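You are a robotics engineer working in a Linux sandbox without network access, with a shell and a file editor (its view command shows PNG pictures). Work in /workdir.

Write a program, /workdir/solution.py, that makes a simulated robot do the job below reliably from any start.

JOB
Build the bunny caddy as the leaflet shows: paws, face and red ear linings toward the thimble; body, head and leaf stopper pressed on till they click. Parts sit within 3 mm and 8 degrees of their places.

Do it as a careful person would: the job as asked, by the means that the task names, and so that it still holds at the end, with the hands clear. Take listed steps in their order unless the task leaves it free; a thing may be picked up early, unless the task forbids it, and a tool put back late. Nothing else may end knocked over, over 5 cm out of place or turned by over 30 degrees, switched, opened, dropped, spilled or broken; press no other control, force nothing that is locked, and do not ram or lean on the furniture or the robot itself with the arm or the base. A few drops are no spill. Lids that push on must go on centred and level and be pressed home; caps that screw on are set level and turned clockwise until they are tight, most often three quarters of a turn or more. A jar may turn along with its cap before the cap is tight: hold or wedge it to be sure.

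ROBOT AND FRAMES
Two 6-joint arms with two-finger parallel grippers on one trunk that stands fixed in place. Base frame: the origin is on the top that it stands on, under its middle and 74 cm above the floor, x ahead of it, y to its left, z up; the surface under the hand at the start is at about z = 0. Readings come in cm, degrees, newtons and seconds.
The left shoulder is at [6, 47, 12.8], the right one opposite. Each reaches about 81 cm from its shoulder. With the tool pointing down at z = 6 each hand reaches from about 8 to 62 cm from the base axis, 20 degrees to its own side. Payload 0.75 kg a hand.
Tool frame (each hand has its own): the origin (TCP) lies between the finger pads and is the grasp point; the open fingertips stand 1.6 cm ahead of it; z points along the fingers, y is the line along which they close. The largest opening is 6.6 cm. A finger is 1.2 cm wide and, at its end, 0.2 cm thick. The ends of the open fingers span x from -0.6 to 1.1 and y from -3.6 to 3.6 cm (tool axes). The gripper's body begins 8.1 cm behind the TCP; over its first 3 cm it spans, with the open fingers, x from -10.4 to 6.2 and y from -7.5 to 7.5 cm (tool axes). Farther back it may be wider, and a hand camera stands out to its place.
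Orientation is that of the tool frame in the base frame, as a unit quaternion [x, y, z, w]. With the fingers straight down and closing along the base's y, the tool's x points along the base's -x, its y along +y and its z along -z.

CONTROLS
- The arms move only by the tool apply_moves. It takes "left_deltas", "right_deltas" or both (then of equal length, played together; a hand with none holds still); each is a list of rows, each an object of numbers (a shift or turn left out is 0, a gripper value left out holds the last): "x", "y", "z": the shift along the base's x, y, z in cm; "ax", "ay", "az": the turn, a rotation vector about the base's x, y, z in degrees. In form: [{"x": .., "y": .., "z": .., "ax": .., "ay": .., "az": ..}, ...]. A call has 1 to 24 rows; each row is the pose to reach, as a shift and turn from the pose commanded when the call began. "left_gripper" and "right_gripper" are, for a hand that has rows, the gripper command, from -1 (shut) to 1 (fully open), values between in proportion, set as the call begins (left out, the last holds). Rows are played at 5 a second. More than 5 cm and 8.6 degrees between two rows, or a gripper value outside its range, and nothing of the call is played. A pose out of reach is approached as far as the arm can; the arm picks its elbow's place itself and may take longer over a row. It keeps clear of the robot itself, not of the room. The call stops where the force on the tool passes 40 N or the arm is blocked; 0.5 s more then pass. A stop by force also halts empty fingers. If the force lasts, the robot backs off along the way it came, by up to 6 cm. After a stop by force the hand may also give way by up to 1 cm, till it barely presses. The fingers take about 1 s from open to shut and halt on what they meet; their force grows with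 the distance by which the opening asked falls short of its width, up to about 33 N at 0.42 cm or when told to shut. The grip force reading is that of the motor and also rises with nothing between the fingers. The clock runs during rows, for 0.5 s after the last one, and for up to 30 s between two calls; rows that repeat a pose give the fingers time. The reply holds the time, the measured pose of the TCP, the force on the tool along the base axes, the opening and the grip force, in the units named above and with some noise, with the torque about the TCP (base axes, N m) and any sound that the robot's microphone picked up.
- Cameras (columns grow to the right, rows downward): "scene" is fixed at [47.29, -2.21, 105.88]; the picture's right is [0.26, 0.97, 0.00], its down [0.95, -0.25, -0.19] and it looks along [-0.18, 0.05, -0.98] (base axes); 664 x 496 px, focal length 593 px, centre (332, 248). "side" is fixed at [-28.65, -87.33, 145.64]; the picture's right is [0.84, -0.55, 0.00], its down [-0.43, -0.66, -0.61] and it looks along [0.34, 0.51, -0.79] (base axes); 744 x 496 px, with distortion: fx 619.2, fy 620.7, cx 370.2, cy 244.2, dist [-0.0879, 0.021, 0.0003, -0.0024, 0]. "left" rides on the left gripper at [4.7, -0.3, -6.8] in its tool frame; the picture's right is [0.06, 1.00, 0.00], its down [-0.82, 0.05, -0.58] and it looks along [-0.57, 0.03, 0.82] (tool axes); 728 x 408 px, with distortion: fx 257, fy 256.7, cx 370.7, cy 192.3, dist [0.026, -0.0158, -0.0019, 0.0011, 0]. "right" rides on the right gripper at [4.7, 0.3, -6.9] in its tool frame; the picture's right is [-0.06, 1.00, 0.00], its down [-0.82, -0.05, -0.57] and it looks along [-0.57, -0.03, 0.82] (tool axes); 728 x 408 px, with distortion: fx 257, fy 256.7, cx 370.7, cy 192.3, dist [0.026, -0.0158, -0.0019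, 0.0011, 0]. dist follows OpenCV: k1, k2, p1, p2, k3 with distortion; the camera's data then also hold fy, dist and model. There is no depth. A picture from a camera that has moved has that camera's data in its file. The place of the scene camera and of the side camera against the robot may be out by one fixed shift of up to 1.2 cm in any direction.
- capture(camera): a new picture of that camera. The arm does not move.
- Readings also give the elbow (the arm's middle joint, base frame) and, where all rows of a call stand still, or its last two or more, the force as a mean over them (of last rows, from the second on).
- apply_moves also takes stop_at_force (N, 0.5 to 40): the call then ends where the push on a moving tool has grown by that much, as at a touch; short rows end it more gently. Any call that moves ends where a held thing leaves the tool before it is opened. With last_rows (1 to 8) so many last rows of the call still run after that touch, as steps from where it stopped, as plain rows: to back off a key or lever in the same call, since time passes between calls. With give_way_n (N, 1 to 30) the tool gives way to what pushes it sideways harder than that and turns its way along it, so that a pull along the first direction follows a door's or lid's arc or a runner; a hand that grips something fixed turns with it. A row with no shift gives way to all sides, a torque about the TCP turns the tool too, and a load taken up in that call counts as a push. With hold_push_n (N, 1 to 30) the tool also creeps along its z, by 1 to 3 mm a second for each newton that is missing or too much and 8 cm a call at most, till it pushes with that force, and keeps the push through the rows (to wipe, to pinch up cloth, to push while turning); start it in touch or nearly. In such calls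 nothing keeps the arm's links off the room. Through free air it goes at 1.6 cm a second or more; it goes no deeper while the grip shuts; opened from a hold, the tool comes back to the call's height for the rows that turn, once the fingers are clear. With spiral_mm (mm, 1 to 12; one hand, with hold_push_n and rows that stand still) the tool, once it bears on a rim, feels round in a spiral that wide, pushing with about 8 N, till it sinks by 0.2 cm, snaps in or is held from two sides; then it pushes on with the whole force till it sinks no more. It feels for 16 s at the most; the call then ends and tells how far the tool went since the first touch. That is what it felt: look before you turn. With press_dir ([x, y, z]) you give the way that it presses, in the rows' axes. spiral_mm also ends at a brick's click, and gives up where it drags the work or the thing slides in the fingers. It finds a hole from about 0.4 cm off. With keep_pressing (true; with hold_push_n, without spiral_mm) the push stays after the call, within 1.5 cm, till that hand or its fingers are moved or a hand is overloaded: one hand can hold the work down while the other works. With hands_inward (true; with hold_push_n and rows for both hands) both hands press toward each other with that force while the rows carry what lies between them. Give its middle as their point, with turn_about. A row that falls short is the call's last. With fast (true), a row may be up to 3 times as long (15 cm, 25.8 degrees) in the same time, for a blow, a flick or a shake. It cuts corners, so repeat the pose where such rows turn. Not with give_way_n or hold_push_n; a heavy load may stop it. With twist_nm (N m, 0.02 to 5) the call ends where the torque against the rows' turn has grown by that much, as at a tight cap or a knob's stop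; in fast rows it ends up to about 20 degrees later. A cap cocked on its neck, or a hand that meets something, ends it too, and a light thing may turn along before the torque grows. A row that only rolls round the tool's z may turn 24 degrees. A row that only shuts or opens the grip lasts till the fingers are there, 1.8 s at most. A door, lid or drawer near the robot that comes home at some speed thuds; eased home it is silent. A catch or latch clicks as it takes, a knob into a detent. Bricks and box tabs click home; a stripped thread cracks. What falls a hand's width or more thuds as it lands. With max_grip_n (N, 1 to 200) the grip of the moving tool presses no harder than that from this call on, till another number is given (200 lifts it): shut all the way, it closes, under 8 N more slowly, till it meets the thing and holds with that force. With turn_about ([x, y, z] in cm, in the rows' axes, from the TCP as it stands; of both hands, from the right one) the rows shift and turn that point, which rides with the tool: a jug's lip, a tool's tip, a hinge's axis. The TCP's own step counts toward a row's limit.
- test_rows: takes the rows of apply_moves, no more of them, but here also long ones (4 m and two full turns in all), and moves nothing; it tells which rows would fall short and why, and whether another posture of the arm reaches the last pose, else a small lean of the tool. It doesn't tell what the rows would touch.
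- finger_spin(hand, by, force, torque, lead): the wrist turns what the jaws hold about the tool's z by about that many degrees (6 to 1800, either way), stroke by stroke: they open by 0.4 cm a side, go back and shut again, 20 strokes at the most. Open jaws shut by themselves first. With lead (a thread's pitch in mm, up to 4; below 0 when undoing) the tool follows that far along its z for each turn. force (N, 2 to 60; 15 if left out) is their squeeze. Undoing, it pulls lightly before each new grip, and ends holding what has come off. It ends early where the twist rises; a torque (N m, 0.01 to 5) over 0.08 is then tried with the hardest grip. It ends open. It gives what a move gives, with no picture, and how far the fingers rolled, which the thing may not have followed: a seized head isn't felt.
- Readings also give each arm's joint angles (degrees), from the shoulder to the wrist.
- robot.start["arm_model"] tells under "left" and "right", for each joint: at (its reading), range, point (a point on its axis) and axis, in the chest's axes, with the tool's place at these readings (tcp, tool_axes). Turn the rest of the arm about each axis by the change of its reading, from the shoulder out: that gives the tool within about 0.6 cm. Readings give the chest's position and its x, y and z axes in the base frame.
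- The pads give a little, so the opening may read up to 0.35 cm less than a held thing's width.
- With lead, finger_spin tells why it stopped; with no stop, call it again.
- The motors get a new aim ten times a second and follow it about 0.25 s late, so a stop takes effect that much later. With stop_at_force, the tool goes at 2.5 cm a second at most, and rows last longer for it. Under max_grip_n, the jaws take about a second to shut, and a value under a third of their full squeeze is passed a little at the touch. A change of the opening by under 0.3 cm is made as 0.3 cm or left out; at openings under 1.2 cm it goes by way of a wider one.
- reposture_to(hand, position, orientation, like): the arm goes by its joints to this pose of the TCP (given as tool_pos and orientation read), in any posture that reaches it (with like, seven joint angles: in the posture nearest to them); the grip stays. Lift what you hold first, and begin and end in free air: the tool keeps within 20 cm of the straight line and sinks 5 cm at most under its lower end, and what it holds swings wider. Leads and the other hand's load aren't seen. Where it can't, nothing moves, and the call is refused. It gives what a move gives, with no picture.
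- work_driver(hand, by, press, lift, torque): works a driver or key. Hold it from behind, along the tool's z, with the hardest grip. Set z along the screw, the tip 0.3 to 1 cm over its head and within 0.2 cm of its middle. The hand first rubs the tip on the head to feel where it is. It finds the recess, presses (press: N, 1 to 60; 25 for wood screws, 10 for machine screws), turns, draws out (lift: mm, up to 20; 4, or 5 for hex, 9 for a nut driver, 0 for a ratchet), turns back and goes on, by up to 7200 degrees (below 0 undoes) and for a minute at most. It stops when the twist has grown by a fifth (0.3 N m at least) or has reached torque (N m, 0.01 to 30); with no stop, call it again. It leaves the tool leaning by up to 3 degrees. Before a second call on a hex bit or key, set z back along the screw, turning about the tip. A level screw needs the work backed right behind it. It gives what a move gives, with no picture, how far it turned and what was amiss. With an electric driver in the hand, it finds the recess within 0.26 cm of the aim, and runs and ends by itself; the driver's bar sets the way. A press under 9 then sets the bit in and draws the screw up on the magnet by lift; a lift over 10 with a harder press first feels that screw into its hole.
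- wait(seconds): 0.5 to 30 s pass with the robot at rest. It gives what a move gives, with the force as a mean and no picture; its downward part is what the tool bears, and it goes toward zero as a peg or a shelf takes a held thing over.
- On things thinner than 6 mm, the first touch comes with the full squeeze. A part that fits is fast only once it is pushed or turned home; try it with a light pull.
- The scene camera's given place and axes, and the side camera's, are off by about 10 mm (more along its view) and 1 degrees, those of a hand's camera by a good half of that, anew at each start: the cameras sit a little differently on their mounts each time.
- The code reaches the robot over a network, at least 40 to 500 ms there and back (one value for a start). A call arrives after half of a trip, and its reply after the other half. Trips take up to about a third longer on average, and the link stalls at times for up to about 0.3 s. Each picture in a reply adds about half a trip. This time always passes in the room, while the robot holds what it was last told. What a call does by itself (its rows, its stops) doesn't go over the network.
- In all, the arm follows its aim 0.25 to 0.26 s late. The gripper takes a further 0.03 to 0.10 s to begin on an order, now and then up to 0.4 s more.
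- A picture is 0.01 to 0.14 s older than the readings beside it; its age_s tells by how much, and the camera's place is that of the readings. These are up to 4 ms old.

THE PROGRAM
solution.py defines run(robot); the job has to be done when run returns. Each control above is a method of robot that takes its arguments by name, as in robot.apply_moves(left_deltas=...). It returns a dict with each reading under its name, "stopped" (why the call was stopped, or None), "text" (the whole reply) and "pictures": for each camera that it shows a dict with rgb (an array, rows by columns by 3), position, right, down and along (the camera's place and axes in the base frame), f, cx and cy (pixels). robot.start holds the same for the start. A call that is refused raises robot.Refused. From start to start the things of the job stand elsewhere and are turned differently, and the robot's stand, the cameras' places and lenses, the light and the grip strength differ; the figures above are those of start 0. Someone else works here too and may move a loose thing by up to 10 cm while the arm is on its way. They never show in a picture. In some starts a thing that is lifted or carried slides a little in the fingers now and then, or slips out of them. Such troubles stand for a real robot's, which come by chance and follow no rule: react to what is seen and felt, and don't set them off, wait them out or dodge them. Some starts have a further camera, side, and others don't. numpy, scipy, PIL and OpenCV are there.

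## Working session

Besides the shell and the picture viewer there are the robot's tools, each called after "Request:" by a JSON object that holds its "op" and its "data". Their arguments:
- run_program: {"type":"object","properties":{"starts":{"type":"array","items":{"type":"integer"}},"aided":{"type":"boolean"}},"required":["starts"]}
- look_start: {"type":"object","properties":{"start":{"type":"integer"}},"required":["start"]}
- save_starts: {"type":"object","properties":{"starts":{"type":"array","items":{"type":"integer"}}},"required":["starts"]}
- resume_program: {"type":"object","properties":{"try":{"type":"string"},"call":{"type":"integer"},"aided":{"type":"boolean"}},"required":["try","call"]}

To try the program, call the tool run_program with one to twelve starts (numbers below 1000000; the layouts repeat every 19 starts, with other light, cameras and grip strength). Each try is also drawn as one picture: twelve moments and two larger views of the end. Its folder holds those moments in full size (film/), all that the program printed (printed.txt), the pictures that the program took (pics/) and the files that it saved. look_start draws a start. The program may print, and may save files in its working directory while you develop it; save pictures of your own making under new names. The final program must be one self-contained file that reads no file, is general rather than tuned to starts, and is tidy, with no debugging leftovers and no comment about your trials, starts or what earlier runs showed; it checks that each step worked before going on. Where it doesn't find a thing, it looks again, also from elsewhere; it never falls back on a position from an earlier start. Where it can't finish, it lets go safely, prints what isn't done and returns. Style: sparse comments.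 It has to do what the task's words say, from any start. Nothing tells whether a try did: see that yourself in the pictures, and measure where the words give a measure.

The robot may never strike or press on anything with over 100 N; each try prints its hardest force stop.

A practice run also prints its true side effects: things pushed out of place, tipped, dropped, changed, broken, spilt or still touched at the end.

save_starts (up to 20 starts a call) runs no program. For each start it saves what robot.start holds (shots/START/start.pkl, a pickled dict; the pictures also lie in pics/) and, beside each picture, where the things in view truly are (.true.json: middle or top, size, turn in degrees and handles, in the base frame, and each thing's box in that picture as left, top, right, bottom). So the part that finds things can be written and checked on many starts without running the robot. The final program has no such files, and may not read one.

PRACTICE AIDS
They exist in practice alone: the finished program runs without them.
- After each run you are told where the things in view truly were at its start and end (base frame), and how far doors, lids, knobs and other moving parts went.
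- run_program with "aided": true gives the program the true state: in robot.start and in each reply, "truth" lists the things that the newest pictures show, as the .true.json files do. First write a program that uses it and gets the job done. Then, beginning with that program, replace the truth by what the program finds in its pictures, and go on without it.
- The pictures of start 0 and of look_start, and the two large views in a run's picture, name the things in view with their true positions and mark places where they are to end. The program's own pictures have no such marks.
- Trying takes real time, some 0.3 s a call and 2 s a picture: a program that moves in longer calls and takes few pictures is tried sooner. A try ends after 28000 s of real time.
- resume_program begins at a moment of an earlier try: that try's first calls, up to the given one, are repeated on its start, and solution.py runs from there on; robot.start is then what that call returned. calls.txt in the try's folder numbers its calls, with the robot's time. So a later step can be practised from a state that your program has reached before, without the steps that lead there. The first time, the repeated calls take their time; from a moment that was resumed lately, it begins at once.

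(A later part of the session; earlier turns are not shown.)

```bash
cd /workdir; ls runs/002_start0 runs/002_start0/pics runs/002_start0/film; cat runs/002_start0/calls.txt; head -c 2500 runs/002_start0/printed.txt
```

```text
runs/002_start0:
calls.txt
film
film.png
pics
printed.txt
solution.py

runs/002_start0/film:
00_0s.png
01_0s.png
02_6s.png
03_6s.png
04_12s.png
05_12s.png
06_18s.png
07_18s.png
08_18s.png
09_18s.png
10_19s.png
11_19s.png

runs/002_start0/pics:
000_left.json
000_left.png
000_right.json
000_right.png
000_scene.json
000_scene.png
000_side.json
000_side.png
003_left.json
003_left.png
006_left.json
006_left.png
008_left.json
008_left.png
010_left.json
010_left.png
013_left.json
013_left.png
015_left.json
015_left.png
018_scene.json
018_scene.png
1 2.4 s apply_moves
2 4.2 s apply_moves
3 4.5 s capture
4 6.1 s apply_moves
5 6.3 s capture
6 8.0 s apply_moves
7 8.2 s capture
8 9.9 s apply_moves
9 10.1 s capture
10 11.6 s apply_moves
11 11.8 s capture
12 13.6 s apply_moves
13 13.8 s capture
14 18.2 s apply_moves
15 18.4 s capture
clock: 2.4
left_tool_pos: [32.94, 12.85, 21.94]
left_orientation: [0.0, 1.0, 0.003, -0.004]
left_force: [0.8, -1.0, 0.7]
left_wrist_torque: [0.18, 0.07, -0.01]
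left_finger_gap: 6.6
left_finger_force: 0.0
left_joint angles: [51.6, 15.5, 0.0, 71.1, 0.2, 94.0, 51.6]
left_elbow: [14.5, 36.19, 40.09]
right_tool_pos: [25.03, -34.96, 25.34]
right_orientation: [0.001, 1.0, 0.003, 0.0]
right_force: [6.2, 4.8, 4.9]
right_wrist_torque: [0.0, -0.17, -0.04]
right_finger_gap: 6.6
right_finger_force: 0.1
right_joint angles: [32.1, -25.2, 0.0, 109.8, 0.2, 95.3, 32.2]
right_elbow: [-0.3, -50.88, 42.5]
right joints allow a turn about the tool's z of: [140.0, -200.0]
chest position: [0.0, 0.0, 12.8]
chest axes: [[1.0, 0.0, 0.0], [0.0, 1.0, 0.0], [0.0, 0.0, 1.0]]
dict_keys([]) dict_keys(['stopped', 'text', 'clock', 'left_tool_pos', 'left_orientation', 'left_force', 'left_wrist_torque', 'left_finger_gap', 'left_finger_force', 'left_joint angles', 'left_elbow', 'right_tool_pos', 'right_orientation', 'right_force', 'right_wrist_torque', 'right_finger_gap', 'right_finger_force', 'right_joint angles', 'right_elbow', "right joints allow a turn about the tool's z of", 'chest position', 'chest axes', 'truth', 'pictures'])
[{'name': 'caddy base', 'centre': [29.5, -3.6, 3.7], 'size': [21.6, 13.2, 7.3], 'yaw': -82.0, 'tilt': 0, 'foot_top_z': [0.0, 7.3]}, {'name': 'bunny collar', 'centre': [35.1, 24.5, 1.3], 'size': [4.6, 4.6, 0.9], 'yaw': -86.0, 'tilt': 0, 'foot_top_z': [0.8, 1.7]}, {'name': 'wooden ear', 'centre': [43.4, 28.1, 4.4], 'size': [2.1, 0.6, 7.1], 'yaw': -86.0, 'tilt': 0, 'foot_top_z': [0.8, 7.9]}, {'name': 'wooden ear', 'centre': [43.9, 21.1, 4.4], 'size': [2.1, 0.6, 7.1], 'yaw': -86.0, 'tilt': 0, 'foot_top_z': [0.8, 7.9]}, {'name': 'pincushion', 'centre': [26.7, -42.3, 2.8], 'size': [4.4, 4.4, 4.0], 'yaw': -33.0, 'tilt': 0, 'foot_top_z': [0.8, 4.8]}, {'name': 'wooden spool', 'centre': [50.2, -29.3, 1.6], 'size': [3.4, 3.2, 4.2], 'yaw': -82.0, 'tilt':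 90, 'foot_top_z': [-0.7, 3.9]}, {'name': 'thimble', 'centre': [44.6, -16.2, 1.1], 'size': [2.0, 1.9, 2.2], 'yaw': 95.0, 'tilt': 0, 'foot_top_z': [0.0, 2.3]}, {'name': 'carrot needle tube', 'centre': [20.8, -34.9, 1.1], 'size': [2.5, 2.5, 6.4], 'yaw': 84.0, 'tilt': 85, 'foot_top_z': [-0.9, 3.1]}, {'name': 'bunny body', 'centre': [29.3, 38.6, 2.0], 'size': [5.4, 6.6, 8.3], 'yaw': 149.0, 'tilt': 101, 'foot_top_z': [-3.0, 6.9]}, {'name': 'bunny head', 'centre': [16.9, 22.7, 2.4], 'size': [5.1, 4.9, 4.8], 'yaw': -77.0, 'tilt': 0, 'f
```

View /workdir/runs/002_start0/film.png

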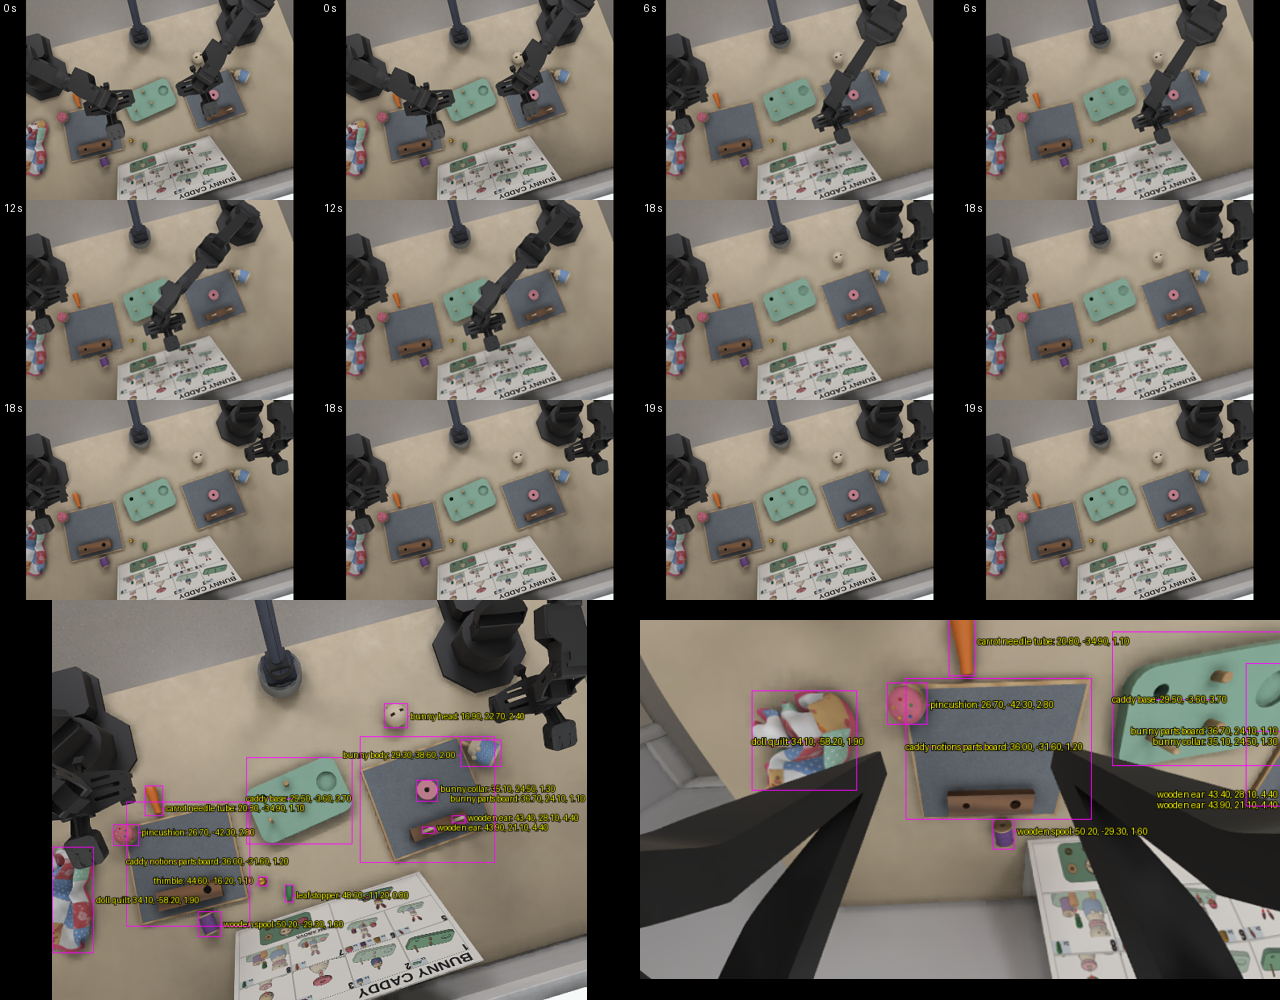

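```bash
cd /workdir; python3 -c "
import cv2, numpy as np
ims=[cv2.imread(f'runs/002_start0/pics/{k}_left.png')[::-1,::-1] for k in ('003','006','008','010','013','015')]
cv2.imwrite('view/a.png',np.vstack([np.hstack(ims[0:2]),np.hstack(ims[2:4]),np.hstack(ims[4:6])]))
"
```

```text
(no output)
```

View /workdir/view/a.png

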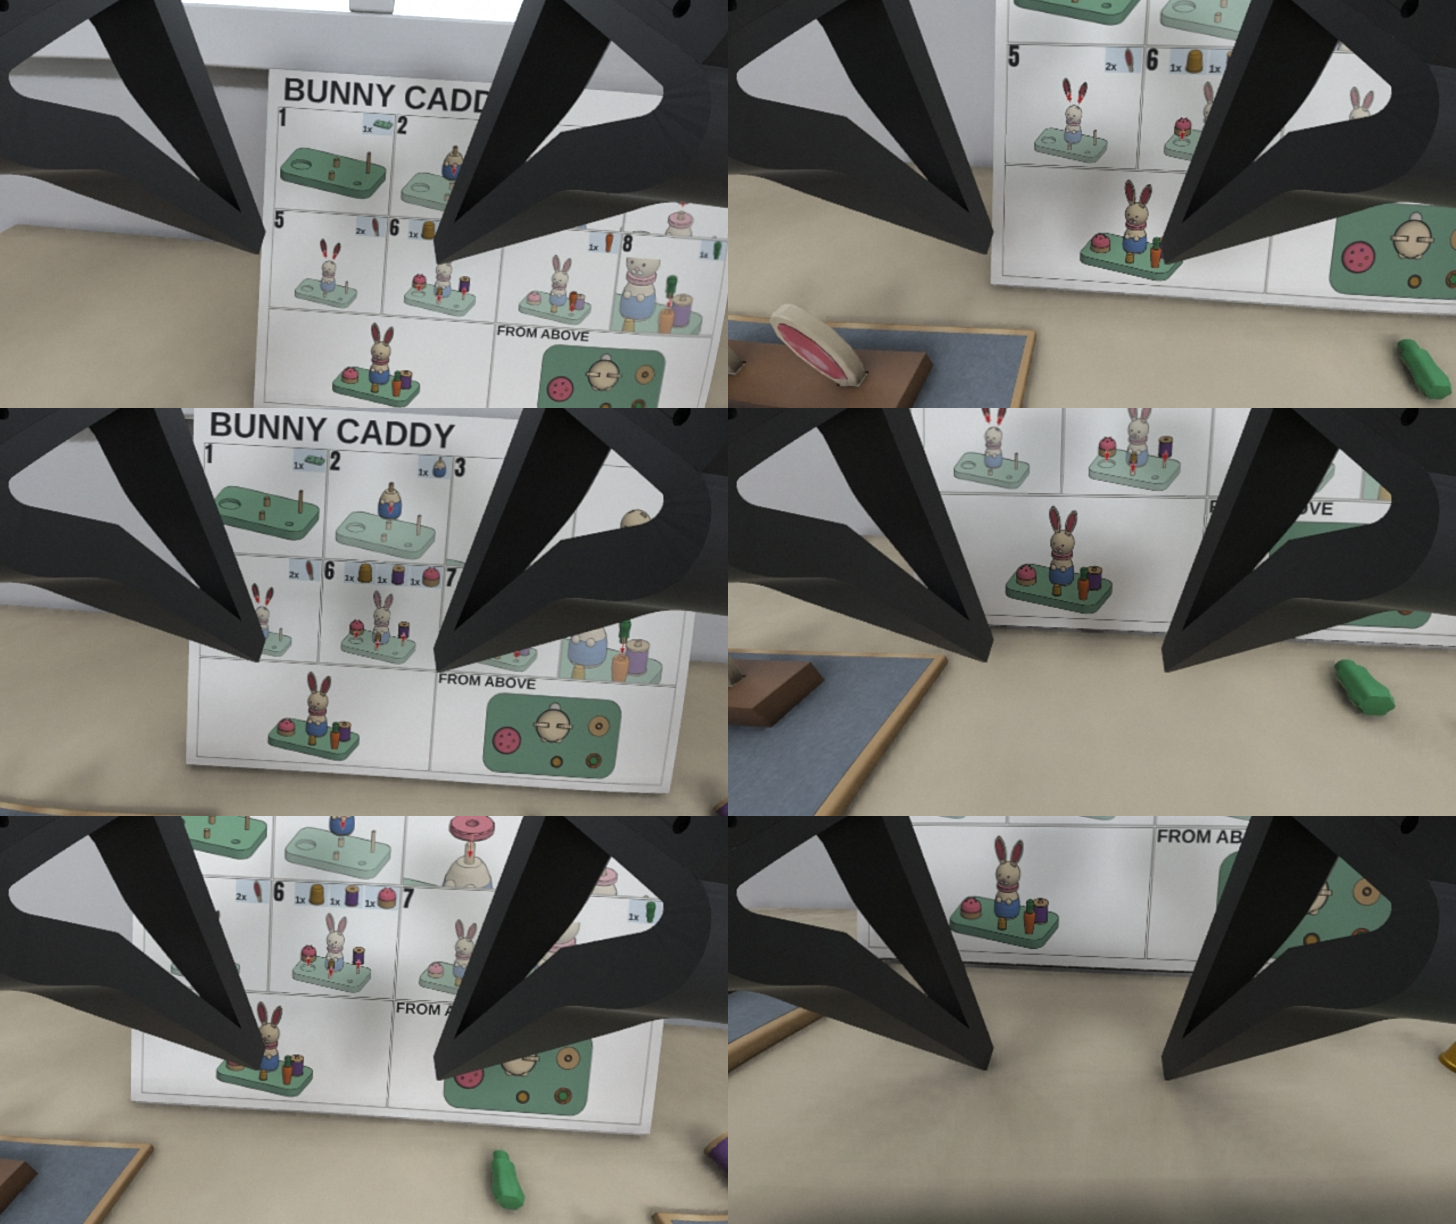

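```bash
cd /workdir; python3 -c "
import pickle, numpy as np
np.set_printoptions(precision=3,suppress=True,linewidth=200)
from scipy.spatial.transform import Rotation as Rot
for i in range(19):
    d=pickle.load(open(f'shots/{i}/start.pkl','rb'))
    m=d['arm_model']
    print(i,d['chest position'],m['left']['point'][1],m['right']['point'][1],d['left_tool_pos'],d['right_tool_pos'],d['left_orientation'],d['left_finger_gap'])
    for c in ('left','right'):
        p=d['pictures'][c]; R=Rot.from_quat(d[c+'_orientation']).as_matrix()
        if i<4: print('    ',c,p['rgb'].shape,p['f'],p['fy'],p['cx'],p['cy'],p['dist'],R.T@(p['position']-d[c+'_tool_pos']),R.T@p['along'],R.T@p['right'])
    p=d['pictures']['scene']; q=d['pictures']['side'];print('    ',p['f'],p['position'],p.get('dist'),q['position'],q['f'],d['pictures']['left']['f'],d['pictures']['left']['rgb'].shape)
"
```

```text
0 [0.0, 0.0, 12.8] [6.0, 47.0, 0.0] [6.0, -47.0, 0.0] [32.95, 12.88, 21.94] [32.13, -14.91, 26.91] [0.0, 1.0, 0.004, -0.003] 6.6
     left (408, 728, 3) 257.0 256.7 370.7 192.3 [ 0.026 -0.016 -0.002  0.001  0.   ] [ 4.761 -0.375 -6.805] [-0.573  0.034  0.819] [ 0.06   0.998 -0.   ]
     right (408, 728, 3) 257.0 256.7 370.7 192.3 [ 0.026 -0.016 -0.002  0.001  0.   ] [ 4.584  0.291 -6.817] [-0.574 -0.034  0.818] [-0.06   0.998 -0.001]
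     592.6 [ 47.29  -2.21 105.88] None [-28.65 -87.33 145.64] 619.2 257.0 (408, 728, 3)
1 [0.0, -0.01, 12.8] [6.0, 47.0, 0.0] [6.0, -47.0, 0.0] [33.11, 12.61, 21.92] [33.91, -10.19, 21.85] [0.001, 1.0, 0.004, -0.003] 6.6
     left (408, 728, 3) 257.0 256.7 370.7 192.3 [ 0.026 -0.016 -0.002  0.001  0.   ] [ 4.65  -0.395 -6.826] [-0.575  0.034  0.818] [ 0.059  0.998 -0.001]
     right (408, 728, 3) 257.0 256.7 370.7 192.3 [ 0.026 -0.016 -0.002  0.001  0.   ] [ 4.661  0.362 -6.816] [-0.574 -0.035  0.818] [-0.061  0.998  0.   ]
     523.9 [ 30.76  -4.32 113.36] None [ -23.53 -106.5   142.35] 619.2 257.0 (408, 728, 3)
2 [-0.01, 0.0, 12.8] [6.0, 47.0, 0.0] [6.0, -47.0, 0.0] [33.22, 12.19, 21.87] [31.97, -15.25, 24.44] [0.001, 1.0, 0.005, -0.003] 6.6
     left (408, 728, 3) 257.0 256.7 370.7 192.3 [ 0.026 -0.016 -0.002  0.001  0.   ] [ 4.78  -0.221 -6.814] [-0.574  0.034  0.818] [ 0.059  0.998 -0.   ]
     right (408, 728, 3) 257.0 256.7 370.7 192.3 [ 0.026 -0.016 -0.002  0.001  0.   ] [ 4.675  0.141 -6.845] [-0.574 -0.035  0.818] [-0.06   0.998  0.   ]
     644.2 [ 45.1   17.6  104.92] None [ -55.58 -142.47  155.59] 619.2 257.0 (408, 728, 3)
3 [0.0, -0.0, 12.8] [6.0, 47.0, 0.0] [6.0, -47.0, 0.0] [32.05, 15.1, 24.75] [32.4, -14.11, 21.97] [0.0, 1.0, 0.004, -0.004] 6.61
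     left (408, 728, 3) 257.0 256.7 370.7 192.3 [ 0.026 -0.016 -0.002  0.001  0.   ] [ 4.785 -0.165 -6.823] [-0.574  0.035  0.818] [ 0.06   0.998 -0.   ]
     right (408, 728, 3) 257.0 256.7 370.7 192.3 [ 0.026 -0.016 -0.002  0.001  0.   ] [ 4.754  0.194 -6.824] [-0.575 -0.034  0.817] [-0.06   0.998 -0.   ]
     607.1 [  7.26  29.69 101.26] None [ 48.98 -58.14  80.41] 454.8 257.0 (408, 728, 3)
4 [0.01, -0.01, 12.81] [6.0, 47.0, 0.0] [6.0, -47.0, 0.0] [36.06, 21.26, 21.97] [33.29, -12.11, 25.69] [0.0, 1.0, 0.004, -0.004] 6.59
     681.4 [ 18.28  24.69 134.36] None [-43.2   82.55 137.76] 619.2 257.0 (408, 728, 3)
5 [0.0, -0.0, 12.8] [6.0, 47.0, 0.0] [6.0, -47.0, 0.0] [32.48, 14.2, 21.92] [33.29, -12.21, 26.33] [0.001, 1.0, 0.004, -0.003] 6.61
     493.5 [ 44.25  -9.93 104.26] None [-11.24 -40.91 137.23] 619.2 257.0 (408, 728, 3)
6 [0.01, -0.0, 12.82] [6.0, 47.0, 0.0] [6.0, -47.0, 0.0] [31.96, 15.37, 21.94] [34.61, -7.5, 21.76] [0.0, 1.0, 0.005, -0.003] 6.6
     634.6 [-4.02  0.66 98.08] None [-24.59 -46.51  69.21] 531.3 257.0 (408, 728, 3)
7 [-0.0, 0.0, 12.81] [6.0, 47.0, 0.0] [6.0, -47.0, 0.0] [34.16, 9.46, 24.88] [32.5, -14.12, 24.09] [0.0, 1.0, 0.005, -0.003] 6.59
     512.7 [  6.19  25.54 104.07] None [-54.82 109.1  114.62] 619.2 257.0 (408, 728, 3)
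8 [-0.0, -0.0, 12.8] [6.0, 47.0, 0.0] [6.0, -47.0, 0.0] [34.57, 23.6, 21.95] [35.11, -4.63, 21.75] [0.0, 1.0, 0.004, -0.004] 6.6
     681.4 [ 45.58  41.68 140.62] None [-17.85  79.7  117.38] 572.5 257.0 (408, 728, 3)
9 [0.0, -0.01, 12.8] [6.0, 47.0, 0.0] [6.0, -47.0, 0.0] [42.56, 29.84, 21.97] [33.39, -11.73, 25.1] [0.0, 1.0, 0.003, -0.005] 6.59
     603.3 [-14.32 -11.15 102.65] None [-14.05 -83.93 109.2 ] 605.3 257.0 (408, 728, 3)
10 [0.01, -0.01, 12.8] [6.0, 47.0, 0.0] [6.0, -47.0, 0.0] [33.84, 10.57, 21.88] [31.52, -16.21, 29.17] [0.0, 1.0, 0.005, -0.004] 6.6
     588.8 [ 40.26  16.84 142.48] None [-23.85 106.18  69.3 ] 619.2 257.0 (408, 728, 3)
11 [-0.01, 0.02, 12.8] [6.0, 47.0, 0.0] [6.0, -47.0, 0.0] [31.84, 15.54, 28.93] [28.16, -6.8, 25.97] [0.001, 1.0, 0.004, -0.004] 6.59
     451.6 [ 40.67  13.94 104.19] None [-22.57 -52.51 117.37] 619.2 257.0 (408, 728, 3)
12 [0.01, -0.0, 12.79] [6.0, 47.0, 0.0] [6.0, -47.0, 0.0] [34.0, 10.1, 25.27] [36.49, -20.47, 21.89] [0.0, 1.0, 0.005, -0.004] 6.6
     654.3 [ -5.92 -12.61 105.42] None [49.62 64.34 71.57] 516.6 257.0 (408, 728, 3)
13 [-0.0, -0.01, 12.81] [6.0, 47.0, 0.0] [6.0, -47.0, 0.0] [29.39, 19.83, 28.48] [34.77, -6.57, 21.77] [0.0, 1.0, 0.003, -0.004] 6.6
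     598.3 [ 18.92 -27.37 138.71] None [-26.27 -59.12  60.39] 581.3 257.0 (408, 728, 3)
14 [-0.0, 0.01, 12.8] [6.0, 47.0, 0.0] [6.0, -47.0, 0.0] [28.66, 4.54, 26.41] [28.4, -21.22, 29.82] [0.001, 1.0, 0.006, -0.004] 6.6
     681.4 [  7.49  16.75 141.46] None [-23.56  42.98  82.12] 619.2 257.0 (408, 728, 3)
15 [-0.01, -0.01, 12.79] [6.0, 47.0, 0.0] [6.0, -47.0, 0.0] [32.46, 14.15, 21.95] [33.79, -10.62, 21.84] [0.0, 1.0, 0.003, -0.004] 6.6
     681.4 [  5.41  16.84 139.5 ] None [-51.16  92.01 131.23] 619.2 257.0 (408, 728, 3)
16 [-0.01, 0.0, 12.78] [6.0, 47.0, 0.0] [6.0, -47.0, 0.0] [39.57, 46.99, 20.45] [28.84, -30.38, 32.96] [0.003, 1.0, 0.001, -0.005] 6.6
     611.6 [  3.74 -31.66 108.14] None [-6.52 58.57 85.27] 596.8 257.0 (408, 728, 3)
17 [-0.0, 0.02, 12.8] [6.0, 47.0, 0.0] [6.0, -47.0, 0.0] [34.04, 9.72, 21.85] [26.71, -11.25, 21.94] [0.001, 1.0, 0.005, -0.004] 6.61
     510.3 [  8.3   25.75 100.37] None [ 56.47 -62.08  72.13] 487.8 257.0 (408, 728, 3)
18 [-0.01, 0.0, 12.81] [6.0, 47.0, 0.0] [6.0, -47.0, 0.0] [32.29, 14.65, 21.95] [33.24, -12.27, 21.86] [0.0, 1.0, 0.004, -0.003] 6.6
     681.4 [ -5.65  10.98 130.7 ] None [ 51.65 -50.1   74.29] 482.0 257.0 (408, 728, 3)
```

Request:
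{"op": "look_start", "data": {"start": 17}}

```text
clock: 0.0
left_tool_pos: [34.04, 9.72, 21.85]
left_orientation: [0.001, 1.0, 0.005, -0.004]
left_force: [-0.6, -0.9, -0.4]
left_wrist_torque: [0.03, -0.01, 0.01]
left_finger_gap: 6.61
left_finger_force: 0.1
left_joint angles: [53.0, 22.8, 0.0, 60.1, 0.0, 97.8, 52.9]
left_elbow: [16.3, 33.3, 38.12]
right_tool_pos: [26.71, -11.25, 21.94]
right_orientation: [0.0, 1.0, -0.005, -0.003]
right_force: [0.0, 0.0, 0.0]
right_wrist_torque: [0.03, -0.03, -0.03]
right_finger_gap: 6.61
right_finger_force: 0.0
right_joint angles: [59.9, 10.9, 0.0, 77.6, 0.1, 92.1, 59.9]
right_elbow: [11.8, -36.98, 41.1]
chest position: [-0.0, 0.02, 12.8]
chest axes: [[1.0, 0.0, 0.0], [0.0, 1.0, 0.0], [0.0, 0.0, 1.0]]
pictures: runs/003_start17/pics/000_scene.png, runs/003_start17/pics/000_right.png, runs/003_start17/pics/000_left.png, runs/003_start17/pics/000_side.png
```

```bash
cd /workdir; cat > lib0.py <<'EOF'
import numpy as np, cv2, pickle, json
from scipy.spatial.transform import Rotation as Rot
np.set_printoptions(precision=2,suppress=True,linewidth=200)
DOWN=np.array([[-1.,0,0],[0,1,0],[0,0,-1]])
def rz(a): return Rot.from_euler('z',a,degrees=True).as_matrix()
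def ry(a): return Rot.from_euler('y',a,degrees=True).as_matrix()
def rx(a): return Rot.from_euler('x',a,degrees=True).as_matrix()
def rv(v): return Rot.from_rotvec(v,degrees=True).as_matrix()
def ori(az,tilt,roll=0):
    "tool leaning by tilt, pointing toward azimuth az"
    return rz(az)@ry(-tilt)@DOWN@rz(roll)
def ik(name,p,R):
    sg=1 if name=='left' else -1
    w=np.array(p)-20.0*R[:,2]-np.array([6,47*sg,12.8])
    az=np.arctan2(w[1],w[0]); r=np.hypot(w[0],w[1]); d=np.hypot(r,w[2])
    a,b=30.594,30.0
    c=(d*d-a*a-b*b)/(2*a*b)
    if abs(c)>1: return None
    e=np.arccos(c); u=np.arctan2(r,w[2])-np.arctan2(b*np.sin(e),a+b*np.cos(e))
    q2=np.degrees(u)-11.31; q4=np.degrees(e)+11.31
    F=rz(np.degrees(az))@ry(q2+q4)
    M=F.T@R
    z=M[:,2]; q6=np.degrees(np.arccos(z[2])); q5=np.degrees(np.arctan2(z[1],z[0]))
    N=(rz(q5)@ry(q6)).T@M
    q7=np.degrees(np.arctan2(N[1,0],N[0,0]))
    return np.array([-sg*np.degrees(az),q2,0,q4,-sg*q5,q6,-sg*q7])
def okq(q): return q is not None and abs(q[0])<170 and -100<q[1]<67 and 22<q[3]<170 and abs(q[4])<165 and 8<q[5]<122 and abs(q[6])<170
LOG=[]
class Arm:
    def __init__(s,robot,name):
        s.r=robot; s.n=name; s.take(robot.start)
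    def take(s,r):
        s.last=r; s.p=np.array(r[s.n+'_tool_pos'],float); s.R=Rot.from_quat(r[s.n+'_orientation']).as_matrix(); s.q=np.array(r[s.n+'_joint angles'])
        s.gap=r[s.n+'_finger_gap']; s.F=np.array(r[s.n+'_force'])
    def rel(s,d,w=(0,0,0),grip=None,step=3.0,hold=0,**kw):
        d=np.array(d,float); w=np.array(w,float)
        n=max(1,int(np.ceil(max(np.linalg.norm(d)/step,np.linalg.norm(w)/8.0))))
        if n>24-hold:
            s.rel(d/2,w/2,grip,step,0,**kw); return s.rel(d/2,w/2,grip,step,hold,**kw)
        rows=[dict(zip(('x','y','z','ax','ay','az'),map(float,np.r_[d,w]*k/n))) for k in range(1,n+1)]
        rows+=[rows[-1]]*hold
        a={s.n+'_deltas':rows}
        if grip is not None: a[s.n+'_gripper']=grip
        s.take(s.r.apply_moves(**a,**kw))
        return s.last
    def go(s,p,R=None,fix=0,**kw):
        R=s.R if R is None else R
        for k in range(fix+1):
            s.rel(np.array(p,float)-s.p,Rot.from_matrix(R@s.R.T).as_rotvec(degrees=True),**kw)
            if s.last['stopped']: print('stopped',s.last['stopped']); break
        return s.last
    def shot(s,tag='',cam=None):
        cam=cam or s.n
        c=s.r.capture(camera=cam)
        LOG.append(dict(tag=tag,cam=cam,pic=c['pictures'][cam],truth=c.get('truth'),read={k:v for k,v in s.last.items() if k not in('pictures','text','truth')}))
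        return c
def dump(): pickle.dump(LOG,open('log.pkl','wb'))
def thing(r,name,i=0): return [t for t in r['truth'] if t['name']==name][i]
EOF
python3 -c "
from lib0 import *
d=pickle.load(open('shots/0/start.pkl','rb'))
for n in ('left','right'):
    print(ik(n,d[n+'_tool_pos'],Rot.from_quat(d[n+'_orientation']).as_matrix()),d[n+'_joint angles'])
print(ik('right',[25.03, -34.96, 25.34],Rot.from_quat([0.001, 1.0, 0.003, 0.0]).as_matrix()))
"
cat lib0.py > solution.py; cat >> solution.py <<'EOF'
def run(robot):
    A={n:Arm(robot,n) for n in('left','right')}
    T={t['name']:np.array(t['centre']) for t in robot.start['truth']}
    A['right'].go([25,-38,25],DOWN)
    def views(n,name,c,vs):
        a=A[n]; sg=1 if n=='left' else -1
        az0=np.degrees(np.arctan2(c[1]-47*sg,c[0]-6))
        first=True
        for daz,tilt,roll,dist in vs:
            R=ori(az0+daz,tilt,roll); p=c-dist*R[:,2]
            q=ik(n,p,R)
            if not okq(q): print('skip',name,daz,tilt,q); continue
            if first: a.go([a.p[0],a.p[1],max(a.p[2],15)]); a.go([p[0],p[1],15],R)
            first=False
            a.go(p,R,fix=1); print(name,daz,tilt,'err',a.p-p,'q',a.q,q,a.F)
            a.shot(name)
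        a.go([a.p[0],a.p[1],15]); a.go(a.p,ori(az0,0))
    std=lambda d:[(0,0,0,d),(0,35,0,d),(-60,30,0,d),(0,0,0,d+1),(60,30,0,d),(0,0,90,d)]
    views('left','base',T['caddy base'],[(0,10,0,12),(0,35,0,9),(0,10,60,9),(0,10,-60,9),(50,30,0,9),(0,50,0,9)])
    views('left','body',T['bunny body'],std(6.5))
    views('left','head',T['bunny head'],std(6))
    views('left','collar',T['bunny collar'],std(4)[:2])
    views('left','ear',np.array([43.9,21.1,5]),[(0,0,0,6),(35,45,0,5)])
    A['left'].go([25,35,25],DOWN)
    for nm in('pincushion','wooden spool','thimble','carrot needle tube','leaf stopper'):
        views('right',nm,T[nm],std(5 if nm[0] in 'pw' else 4))
    dump()
EOF
```

```text
[51.7  15.36  0.   71.2  -0.01 94.01 51.7 ] [51.7, 15.5, 0.0, 71.1, 0.1, 94.0, 51.6]
[ 50.85  12.32   0.    65.99  -0.01 102.42  50.73] [50.8, 12.4, 0.0, 66.0, 0.0, 102.4, 50.7]
[ 32.06 -25.32   0.   109.86   0.29  95.28  32.2 ]
```

Request:
{"op": "run_program", "data": {"starts": [0], "aided": true}}

```text
start 0: the program ran to its end; ended at 255 s after 189 calls; force stops 0; side effects: none; picture: runs/004_start0/film.png
truly, at the start (base frame, cm): caddy base middle [29.5, -3.6, 3.7], turned -82.0 degrees; bunny collar middle [35.1, 24.5, 1.3], turned -86.0 degrees; wooden ear middle [43.4, 28.1, 4.4], turned -86.0 degrees; wooden ear middle [43.9, 21.1, 4.4], turned -86.0 degrees; pincushion middle [26.7, -42.3, 2.8], turned -33.0 degrees; wooden spool middle [50.2, -29.3, 1.6], turned -82.0 degrees; thimble middle [44.6, -16.2, 1.1], turned 95.0 degrees; carrot needle tube middle [20.8, -34.9, 1.1], turned 84.0 degrees; bunny body middle [29.3, 38.6, 2.0], turned 149.0 degrees; bunny head middle [16.9, 22.7, 2.4], turned -77.0 degrees; leaf stopper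 middle [48.6, -11.2, 0.8], turned 72.0 degrees; bunny parts board middle [36.7, 24.1, 1.1], turned -86.0 degrees; caddy notions parts board middle [36.0, -31.6, 1.2], turned -92.0 degrees; leaflet middle [62.3, -3.1, 13.3], turned -88.0 degrees
truly, at the end (base frame, cm): caddy base middle [29.5, -3.6, 3.7], turned -82.0 degrees; bunny collar middle [35.1, 24.5, 1.3], turned -86.0 degrees; wooden ear middle [43.4, 28.1, 4.4], turned -86.0 degrees; wooden ear middle [43.9, 21.1, 4.4], turned -86.0 degrees; pincushion middle [26.6, -42.4, 2.8], turned -32.0 degrees; wooden spool middle [50.2, -29.3, 1.6], turned -82.0 degrees; thimble middle [44.6, -16.2, 1.1], turned 95.0 degrees; carrot needle tube middle [20.8, -34.9, 1.1], turned 84.0 degrees; bunny body middle [29.3, 38.6, 2.0], turned 149.0 degrees; bunny head middle [16.9, 22.7, 2.4], turned -77.0 degrees; leaf stopper middle [48.6, -11.2, 0.8], turned 72.0 degrees; leaflet middle [62.3, -3.1, 13.3], turned -88.0 degrees; caddy notions parts board middle [35.9, -31.6, 1.2], turned -92.0 degrees; bunny parts board middle [36.7, 24.1, 1.1], turned -86.0 degrees
 0 35 err [-0.04  0.04  0.04] q [ 38.4  13.9   0.  117.3   2.2  13.5  -2.7] [ 38.59  13.87   0.   117.25  -0.    13.88   0.  ] [ 8.8  6.7 -3. ]
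thimble -60 30 err [-0.08  0.22  0.19] q [ 52.3  26.5   0.   93.3 -35.2  56.5  93. ] [ 52.06  26.37   0.    93.91 -35.33  55.98  92.72] [-4.5 -3.8  1.4]
thimble 0 0 err [ 0.   -0.02 -0.25] q [38.4 32.3  0.  75.6  0.4 72.9 -0.1] [38.59 31.54  0.   76.18  0.   72.28  0.  ] [-8.9 -7.  -0.5]
thimble 60 30 err [ 0.02 -0.05 -0.07] q [ 24.7  26.8   0.   93.6  36.1  56.5 -93.6] [ 25.12  26.37   0.    93.91  35.33  55.98 -92.72] [6.2 2.8 1.5]
thimble 0 0 err [ 0.14  0.2  -0.06] q [38.6 33.   0.  75.9  0.1 71.4 90.1] [38.59 32.19  0.   77.06  0.   70.75 90.  ] [5.3 4.7 3.2]
carrot needle tube 0 0 err [-0.18 -0.14 -0.2 ] q [ 39.4 -20.6   0.  147.7  -0.2  53.1   0.4] [ 39.27 -20.65   0.   147.26   0.    53.4   -0.  ] [-1.4 -0.6  5.1]
skip carrot needle tube 0 35 [ 39.27 -54.8    0.   173.13   0.    26.67  -0.  ]
carrot needle tube -60 30 err [ 0.6  -0.14  0.01] q [ 65.1 -25.4   0.  155.3 -27.6  48.5  84.1] [ 77.66 -19.8    0.   154.7  -36.64  55.97 122.26] [0.1 2.3 3.5]
carrot needle tube 0 0 err [-0.01  0.01 -0.03] q [ 39.4 -21.7   0.  145.9  -0.2  56.3   0.4] [ 39.27 -22.19   0.   146.12   0.    56.07   0.  ] [-6.1 -4.5 -2.3]
carrot needle tube 60 30 err [0.31 0.58 0.67] q [  8.9 -24.7   0.  154.2  31.2  52.1 -97.8] [   0.88  -19.8     0.    154.7    36.64   55.97 -122.26] [-0.1  1.5  3.3]
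carrot needle tube 0 0 err [-0.12  0.11 -0.06] q [ 39.7 -20.6   0.  147.4   0.1  53.1  90.8] [ 39.27 -20.65   0.   147.26   0.    53.4   90.  ] [-6.3 -4.3 -3.1]
leaf stopper 0 0 err [-0.1   0.05 -0.31] q [40.3 46.8  0.  51.8 -0.4 81.4  0.5] [40.04 46.68  0.   51.4   0.   81.92  0.  ] [16.1 14.2  0.4]
leaf stopper 0 35 err [ 0.1  -0.11  0.51] q [ 39.8  22.9   0.  102.3   0.6  19.   -0.5] [ 40.04  23.53   0.   102.04  -0.    19.43   0.  ] [ 7.1  5.7 -1.8]
leaf stopper -60 30 err [-0.12  0.26  0.19] q [ 52.2  37.6   0.   74.3 -32.8  62.4  86.3] [ 51.87  37.37   0.    74.99 -32.64  61.72  86.12] [-3.6 -3.6  2.9]
leaf stopper 0 0 err [ 0.16  0.   -0.74] q [39.8 47.5  0.  49.4  0.3 83.7 -0.2] [40.04 46.31  0.   50.17  0.   83.52  0.  ] [11.2  8.1  1.4]
leaf stopper 60 30 err [-0.06 -0.13 -0.32] q [ 28.   38.1   0.   74.4  32.9  62.5 -86.5] [ 28.22  37.37   0.    74.99  32.64  61.72 -86.12] [10.6  5.4 -0.8]
leaf stopper 0 0 err [-0.15  0.02 -1.92] q [40.2 49.5  0.  50.  -0.1 82.6 90.1] [40.04 46.68  0.   51.4   0.   81.92 90.  ] [17.4 15.4 -2.1]
```

```bash
cd /workdir; ls runs/004_start0/; cat > mosaic.py <<'EOF'
import sys,pickle,cv2,numpy as np
def mosaic(ims,cols,out):
    ims=list(ims)
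    h=max(i.shape[0] for i in ims); w=max(i.shape[1] for i in ims)
    ims=[np.pad(i,((0,h-i.shape[0]),(0,w-i.shape[1]),(0,0))) for i in ims]
    while len(ims)%cols: ims.append(np.zeros_like(ims[0]))
    cv2.imwrite(out,np.vstack([np.hstack(ims[i:i+cols]) for i in range(0,len(ims),cols)])[:,:,::-1])
EOF
python3 -c "
from mosaic import *
L=pickle.load(open('runs/004_start0/log.pkl','rb'))
print([l['tag'] for l in L])
mosaic([l['pic']['rgb'][::-1,::-1] for l in L if l['tag']=='base'],2,'view/a.png')
mosaic([cv2.resize(l['pic']['rgb'][0:240,220:520][::-1,::-1],None,fx=1.8,fy=1.8,interpolation=cv2.INTER_CUBIC) for l in L if l['tag'] in('body','head')],3,'view/b.png')
"; head -30 runs/004_start0/printed.txt
```

```text
calls.txt
film
film.png
log.pkl
pics
printed.txt
solution.py
['base', 'base', 'base', 'base', 'base', 'body', 'body', 'body', 'body', 'body', 'body', 'head', 'head', 'head', 'head', 'head', 'head', 'collar', 'ear', 'ear', 'pincushion', 'pincushion', 'pincushion', 'pincushion', 'pincushion', 'pincushion', 'wooden spool', 'wooden spool', 'wooden spool', 'wooden spool', 'wooden spool', 'wooden spool', 'thimble', 'thimble', 'thimble', 'thimble', 'thimble', 'thimble', 'carrot needle tube', 'carrot needle tube', 'carrot needle tube', 'carrot needle tube', 'carrot needle tube', 'leaf stopper', 'leaf stopper', 'leaf stopper', 'leaf stopper', 'leaf stopper', 'leaf stopper']
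base 0 10 err [-0.08 -0.2   0.03] q [65.2 30.4  0.  60.6  0.1 78.8 -0.1] [65.09 30.11  0.   60.9   0.   78.99 -0.  ] [-7.2 14.1 -4.9]
base 0 35 err [ 0.09  0.02 -0.07] q [ 65.   12.6   0.  104.1  -0.3  28.2  -0.1] [ 65.09  12.39   0.   104.06  -0.    28.56   0.  ] [  5.9 -10.2  -1.5]
base 0 10 err [ 0.13 -0.15  0.45] q [ 65.1  32.    0.   62.6  -0.3  75.1 -60.6] [ 65.09  31.77   0.    63.76  -0.    74.48 -60.  ] [ 0.1 -2.1  4.8]
base 0 10 err [ 0.06 -0.07 -0.57] q [65.1 32.7  0.  63.4 -0.1 74.6 60.3] [65.09 31.77  0.   63.76 -0.   74.48 60.  ] [ 3.2 -8.5  2.9]
base 50 30 err [-0.02 -0.02 -0.01] q [ 78.6  26.8   0.   79.  -30.2  63.   74.4] [ 78.53  26.8    0.    78.78 -30.02  63.39  74.52] [  2.9 -12.4  -2.2]
skip base 0 50 [ 65.09   8.79   0.   120.97  -0.     0.23   0.  ]
body 0 0 err [ 0.09  0.12 -0.03] q [ 19.6 -13.9   0.  133.7  -0.1  59.6  -0.3] [ 19.82 -13.73   0.   133.43  -0.    60.29  -0.  ] [-0.3 -0.2  5.5]
body 0 35 err [ 0.01 -0.   -0.06] q [ 19.4 -43.7   0.  163.8   0.9  24.7  -1.3] [ 19.82 -43.93   0.   163.62  -0.    25.31   0.  ] [ 8.4 -4.5  0.5]
body -60 30 err [ 0.06  0.07 -0.05] q [ -12.7  -14.9    0.   142.9   35.7   59.4 -113.3] [ -12.49  -15.54    0.    143.28   35.62   59.06 -112.89] [-7.4 -1.9 -0.2]
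body 0 0 err [-0.02 -0.05  0.02] q [ 20.1 -14.4   0.  131.9  -0.2  62.9   0.4] [ 19.82 -14.78   0.   132.25  -0.    62.53  -0.  ] [-3.1  1.9  1. ]
body 60 30 err [ 0.12  0.03 -0.02] q [ 52.2 -14.8   0.  142.8 -36.   59.5 113.5] [ 52.14 -15.54   0.   143.28 -35.62  59.06 112.89] [1.3 0.5 4.6]
body 0 0 err [-0.02  0.03 -0.09] q [ 19.8 -13.3   0.  133.3   0.   60.4 -90.4] [ 19.82 -13.73   0.   133.43  -0.    60.29 -90.  ] [-7.5  2.2 -2.3]
head 0 0 err [-0.04 -0.21 -0.15] q [ 66.1  -9.5   0.  129.8   0.1  59.7  -0.1] [ 65.84 -10.1    0.   130.07  -0.    60.03  -0.  ] [-1.5  0.8  3.7]
head 0 35 err [-0.13 -0.02 -0.06] q [ 65.7 -36.9   0.  161.1   1.5  20.4  -1.9] [ 65.84 -36.87   0.   160.7    0.    21.17   0.  ] [ 3.4 -9.5 -0.4]
head -60 30 err [-0.02  0.09  0.03] q [  36.5  -12.1    0.   140.1   36.3   58.  -111.1] [  36.63  -12.38    0.    140.39   36.4    57.41 -110.75] [-3.8  4.7  0.3]
head 0 0 err [ 0.05 -0.1  -0.04] q [ 66.  -10.4   0.  128.3  -0.3  62.7   0.2] [ 65.84 -11.13   0.   128.93  -0.    62.2   -0.  ] [-3.1  7.9 -2.9]
head 60 30 err [-0.09 -0.1  -0.06] q [ 95.5 -11.9   0.  140.2 -36.8  57.5 111.4] [ 95.06 -12.38   0.   140.39 -36.4   57.41 110.75] [-1.6 -2.1  4.7]
head 0 0 err [0.14 0.02 0.06] q [ 65.5  -9.9   0.  129.8   0.   60.2 -90.3] [ 65.84 -10.1    0.   130.07  -0.    60.03 -90.  ] [-3.   7.  -2.4]
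collar 0 0 err [0.07 0.   0.03] q [ 37.6  10.7   0.  111.2   0.1  58.2   0.2] [ 37.71  10.47   0.   111.56  -0.    57.97   0.  ] [0.8 0.1 4.5]
skip collar 0 35 [ 37.71  -5.79   0.   143.79   0.     7.01  -0.  ]
ear 0 0 err [ 0.06  0.06 -0.1 ] q [34.2 22.4  0.  81.9  0.  76.   0.1] [34.35 22.04  0.   82.15 -0.   75.81  0.  ] [ 1.4 -0.3  4.8]
ear 35 45 err [-0.15  0.06 -0.47] q [ 52.5   8.2   0.  122.4 -65.1  38.9 102. ] [ 52.23   7.51   0.   121.99 -64.06  38.83 101.08] [ 7.4 -8.  -4.7]
pincushion 0 0 err [ 0.08  0.07 -0.06] q [ 12.8 -19.5   0.  140.3   0.1  59.4  -0.3] [ 12.79 -19.98   0.   140.52   0.    59.46  -0.  ] [0.8 1.4 5.4]
pincushion 0 35 err [-0.03 -0.03 -0.08] q [ 13.1 -53.6   0.  167.8  -0.7  30.4   0.9] [ 12.79 -53.41   0.   167.45   0.    30.96  -0.  ] [ 5.3 -0.2  2.9]
pincushion -60 30 err [-0.05  0.05  0.01] q [ 48.6 -20.6   0.  148.7 -34.6  60.7 116.1] [ 48.65 -20.96   0.   149.06 -34.9   60.38 115.78] [-5.5 -5.1 -1.8]
pincushion 0 0 err [ 0.06  0.03 -0.05] q [ 12.6 -20.5   0.  138.9   0.3  62.2  -0.2] [ 12.79 -21.15   0.   139.28   0.    61.87  -0.  ] [-4.8 -0.6 -0.6]
pincushion 60 30 err [0.09 0.02 0.08] q [ -23.4  -20.6    0.   148.9   35.4   60.7 -116.6] [ -23.07  -20.96    0.    149.06   34.9    60.38 -115.78] [ 1.9 -0.8  5. ]
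pincushion 0 0 err [-0.04  0.05 -0.03] q [ 12.7 -19.7   0.  140.4   0.3  59.6  89.8] [ 12.79 -19.98   0.   140.52   0.    59.46  90.  ] [-8.4 -1.3 -3.3]
wooden spool 0 0 err [ 0.1  -0.05 -0.03] q [21.8 28.   0.  81.4  0.  70.5 -0.4] [21.82 27.81  0.   81.52  0.   70.66  0.  ] [2.5 0.7 4.6]
wooden spool 0 35 err [ 0.02  0.2  -0.08] q [ 22.1   9.    0.  121.7  -0.7  14.1   0.9] [ 21.82   8.67   0.   121.81   0.    14.52  -0.  ] [ 9.3  4.7 -3.4]
```

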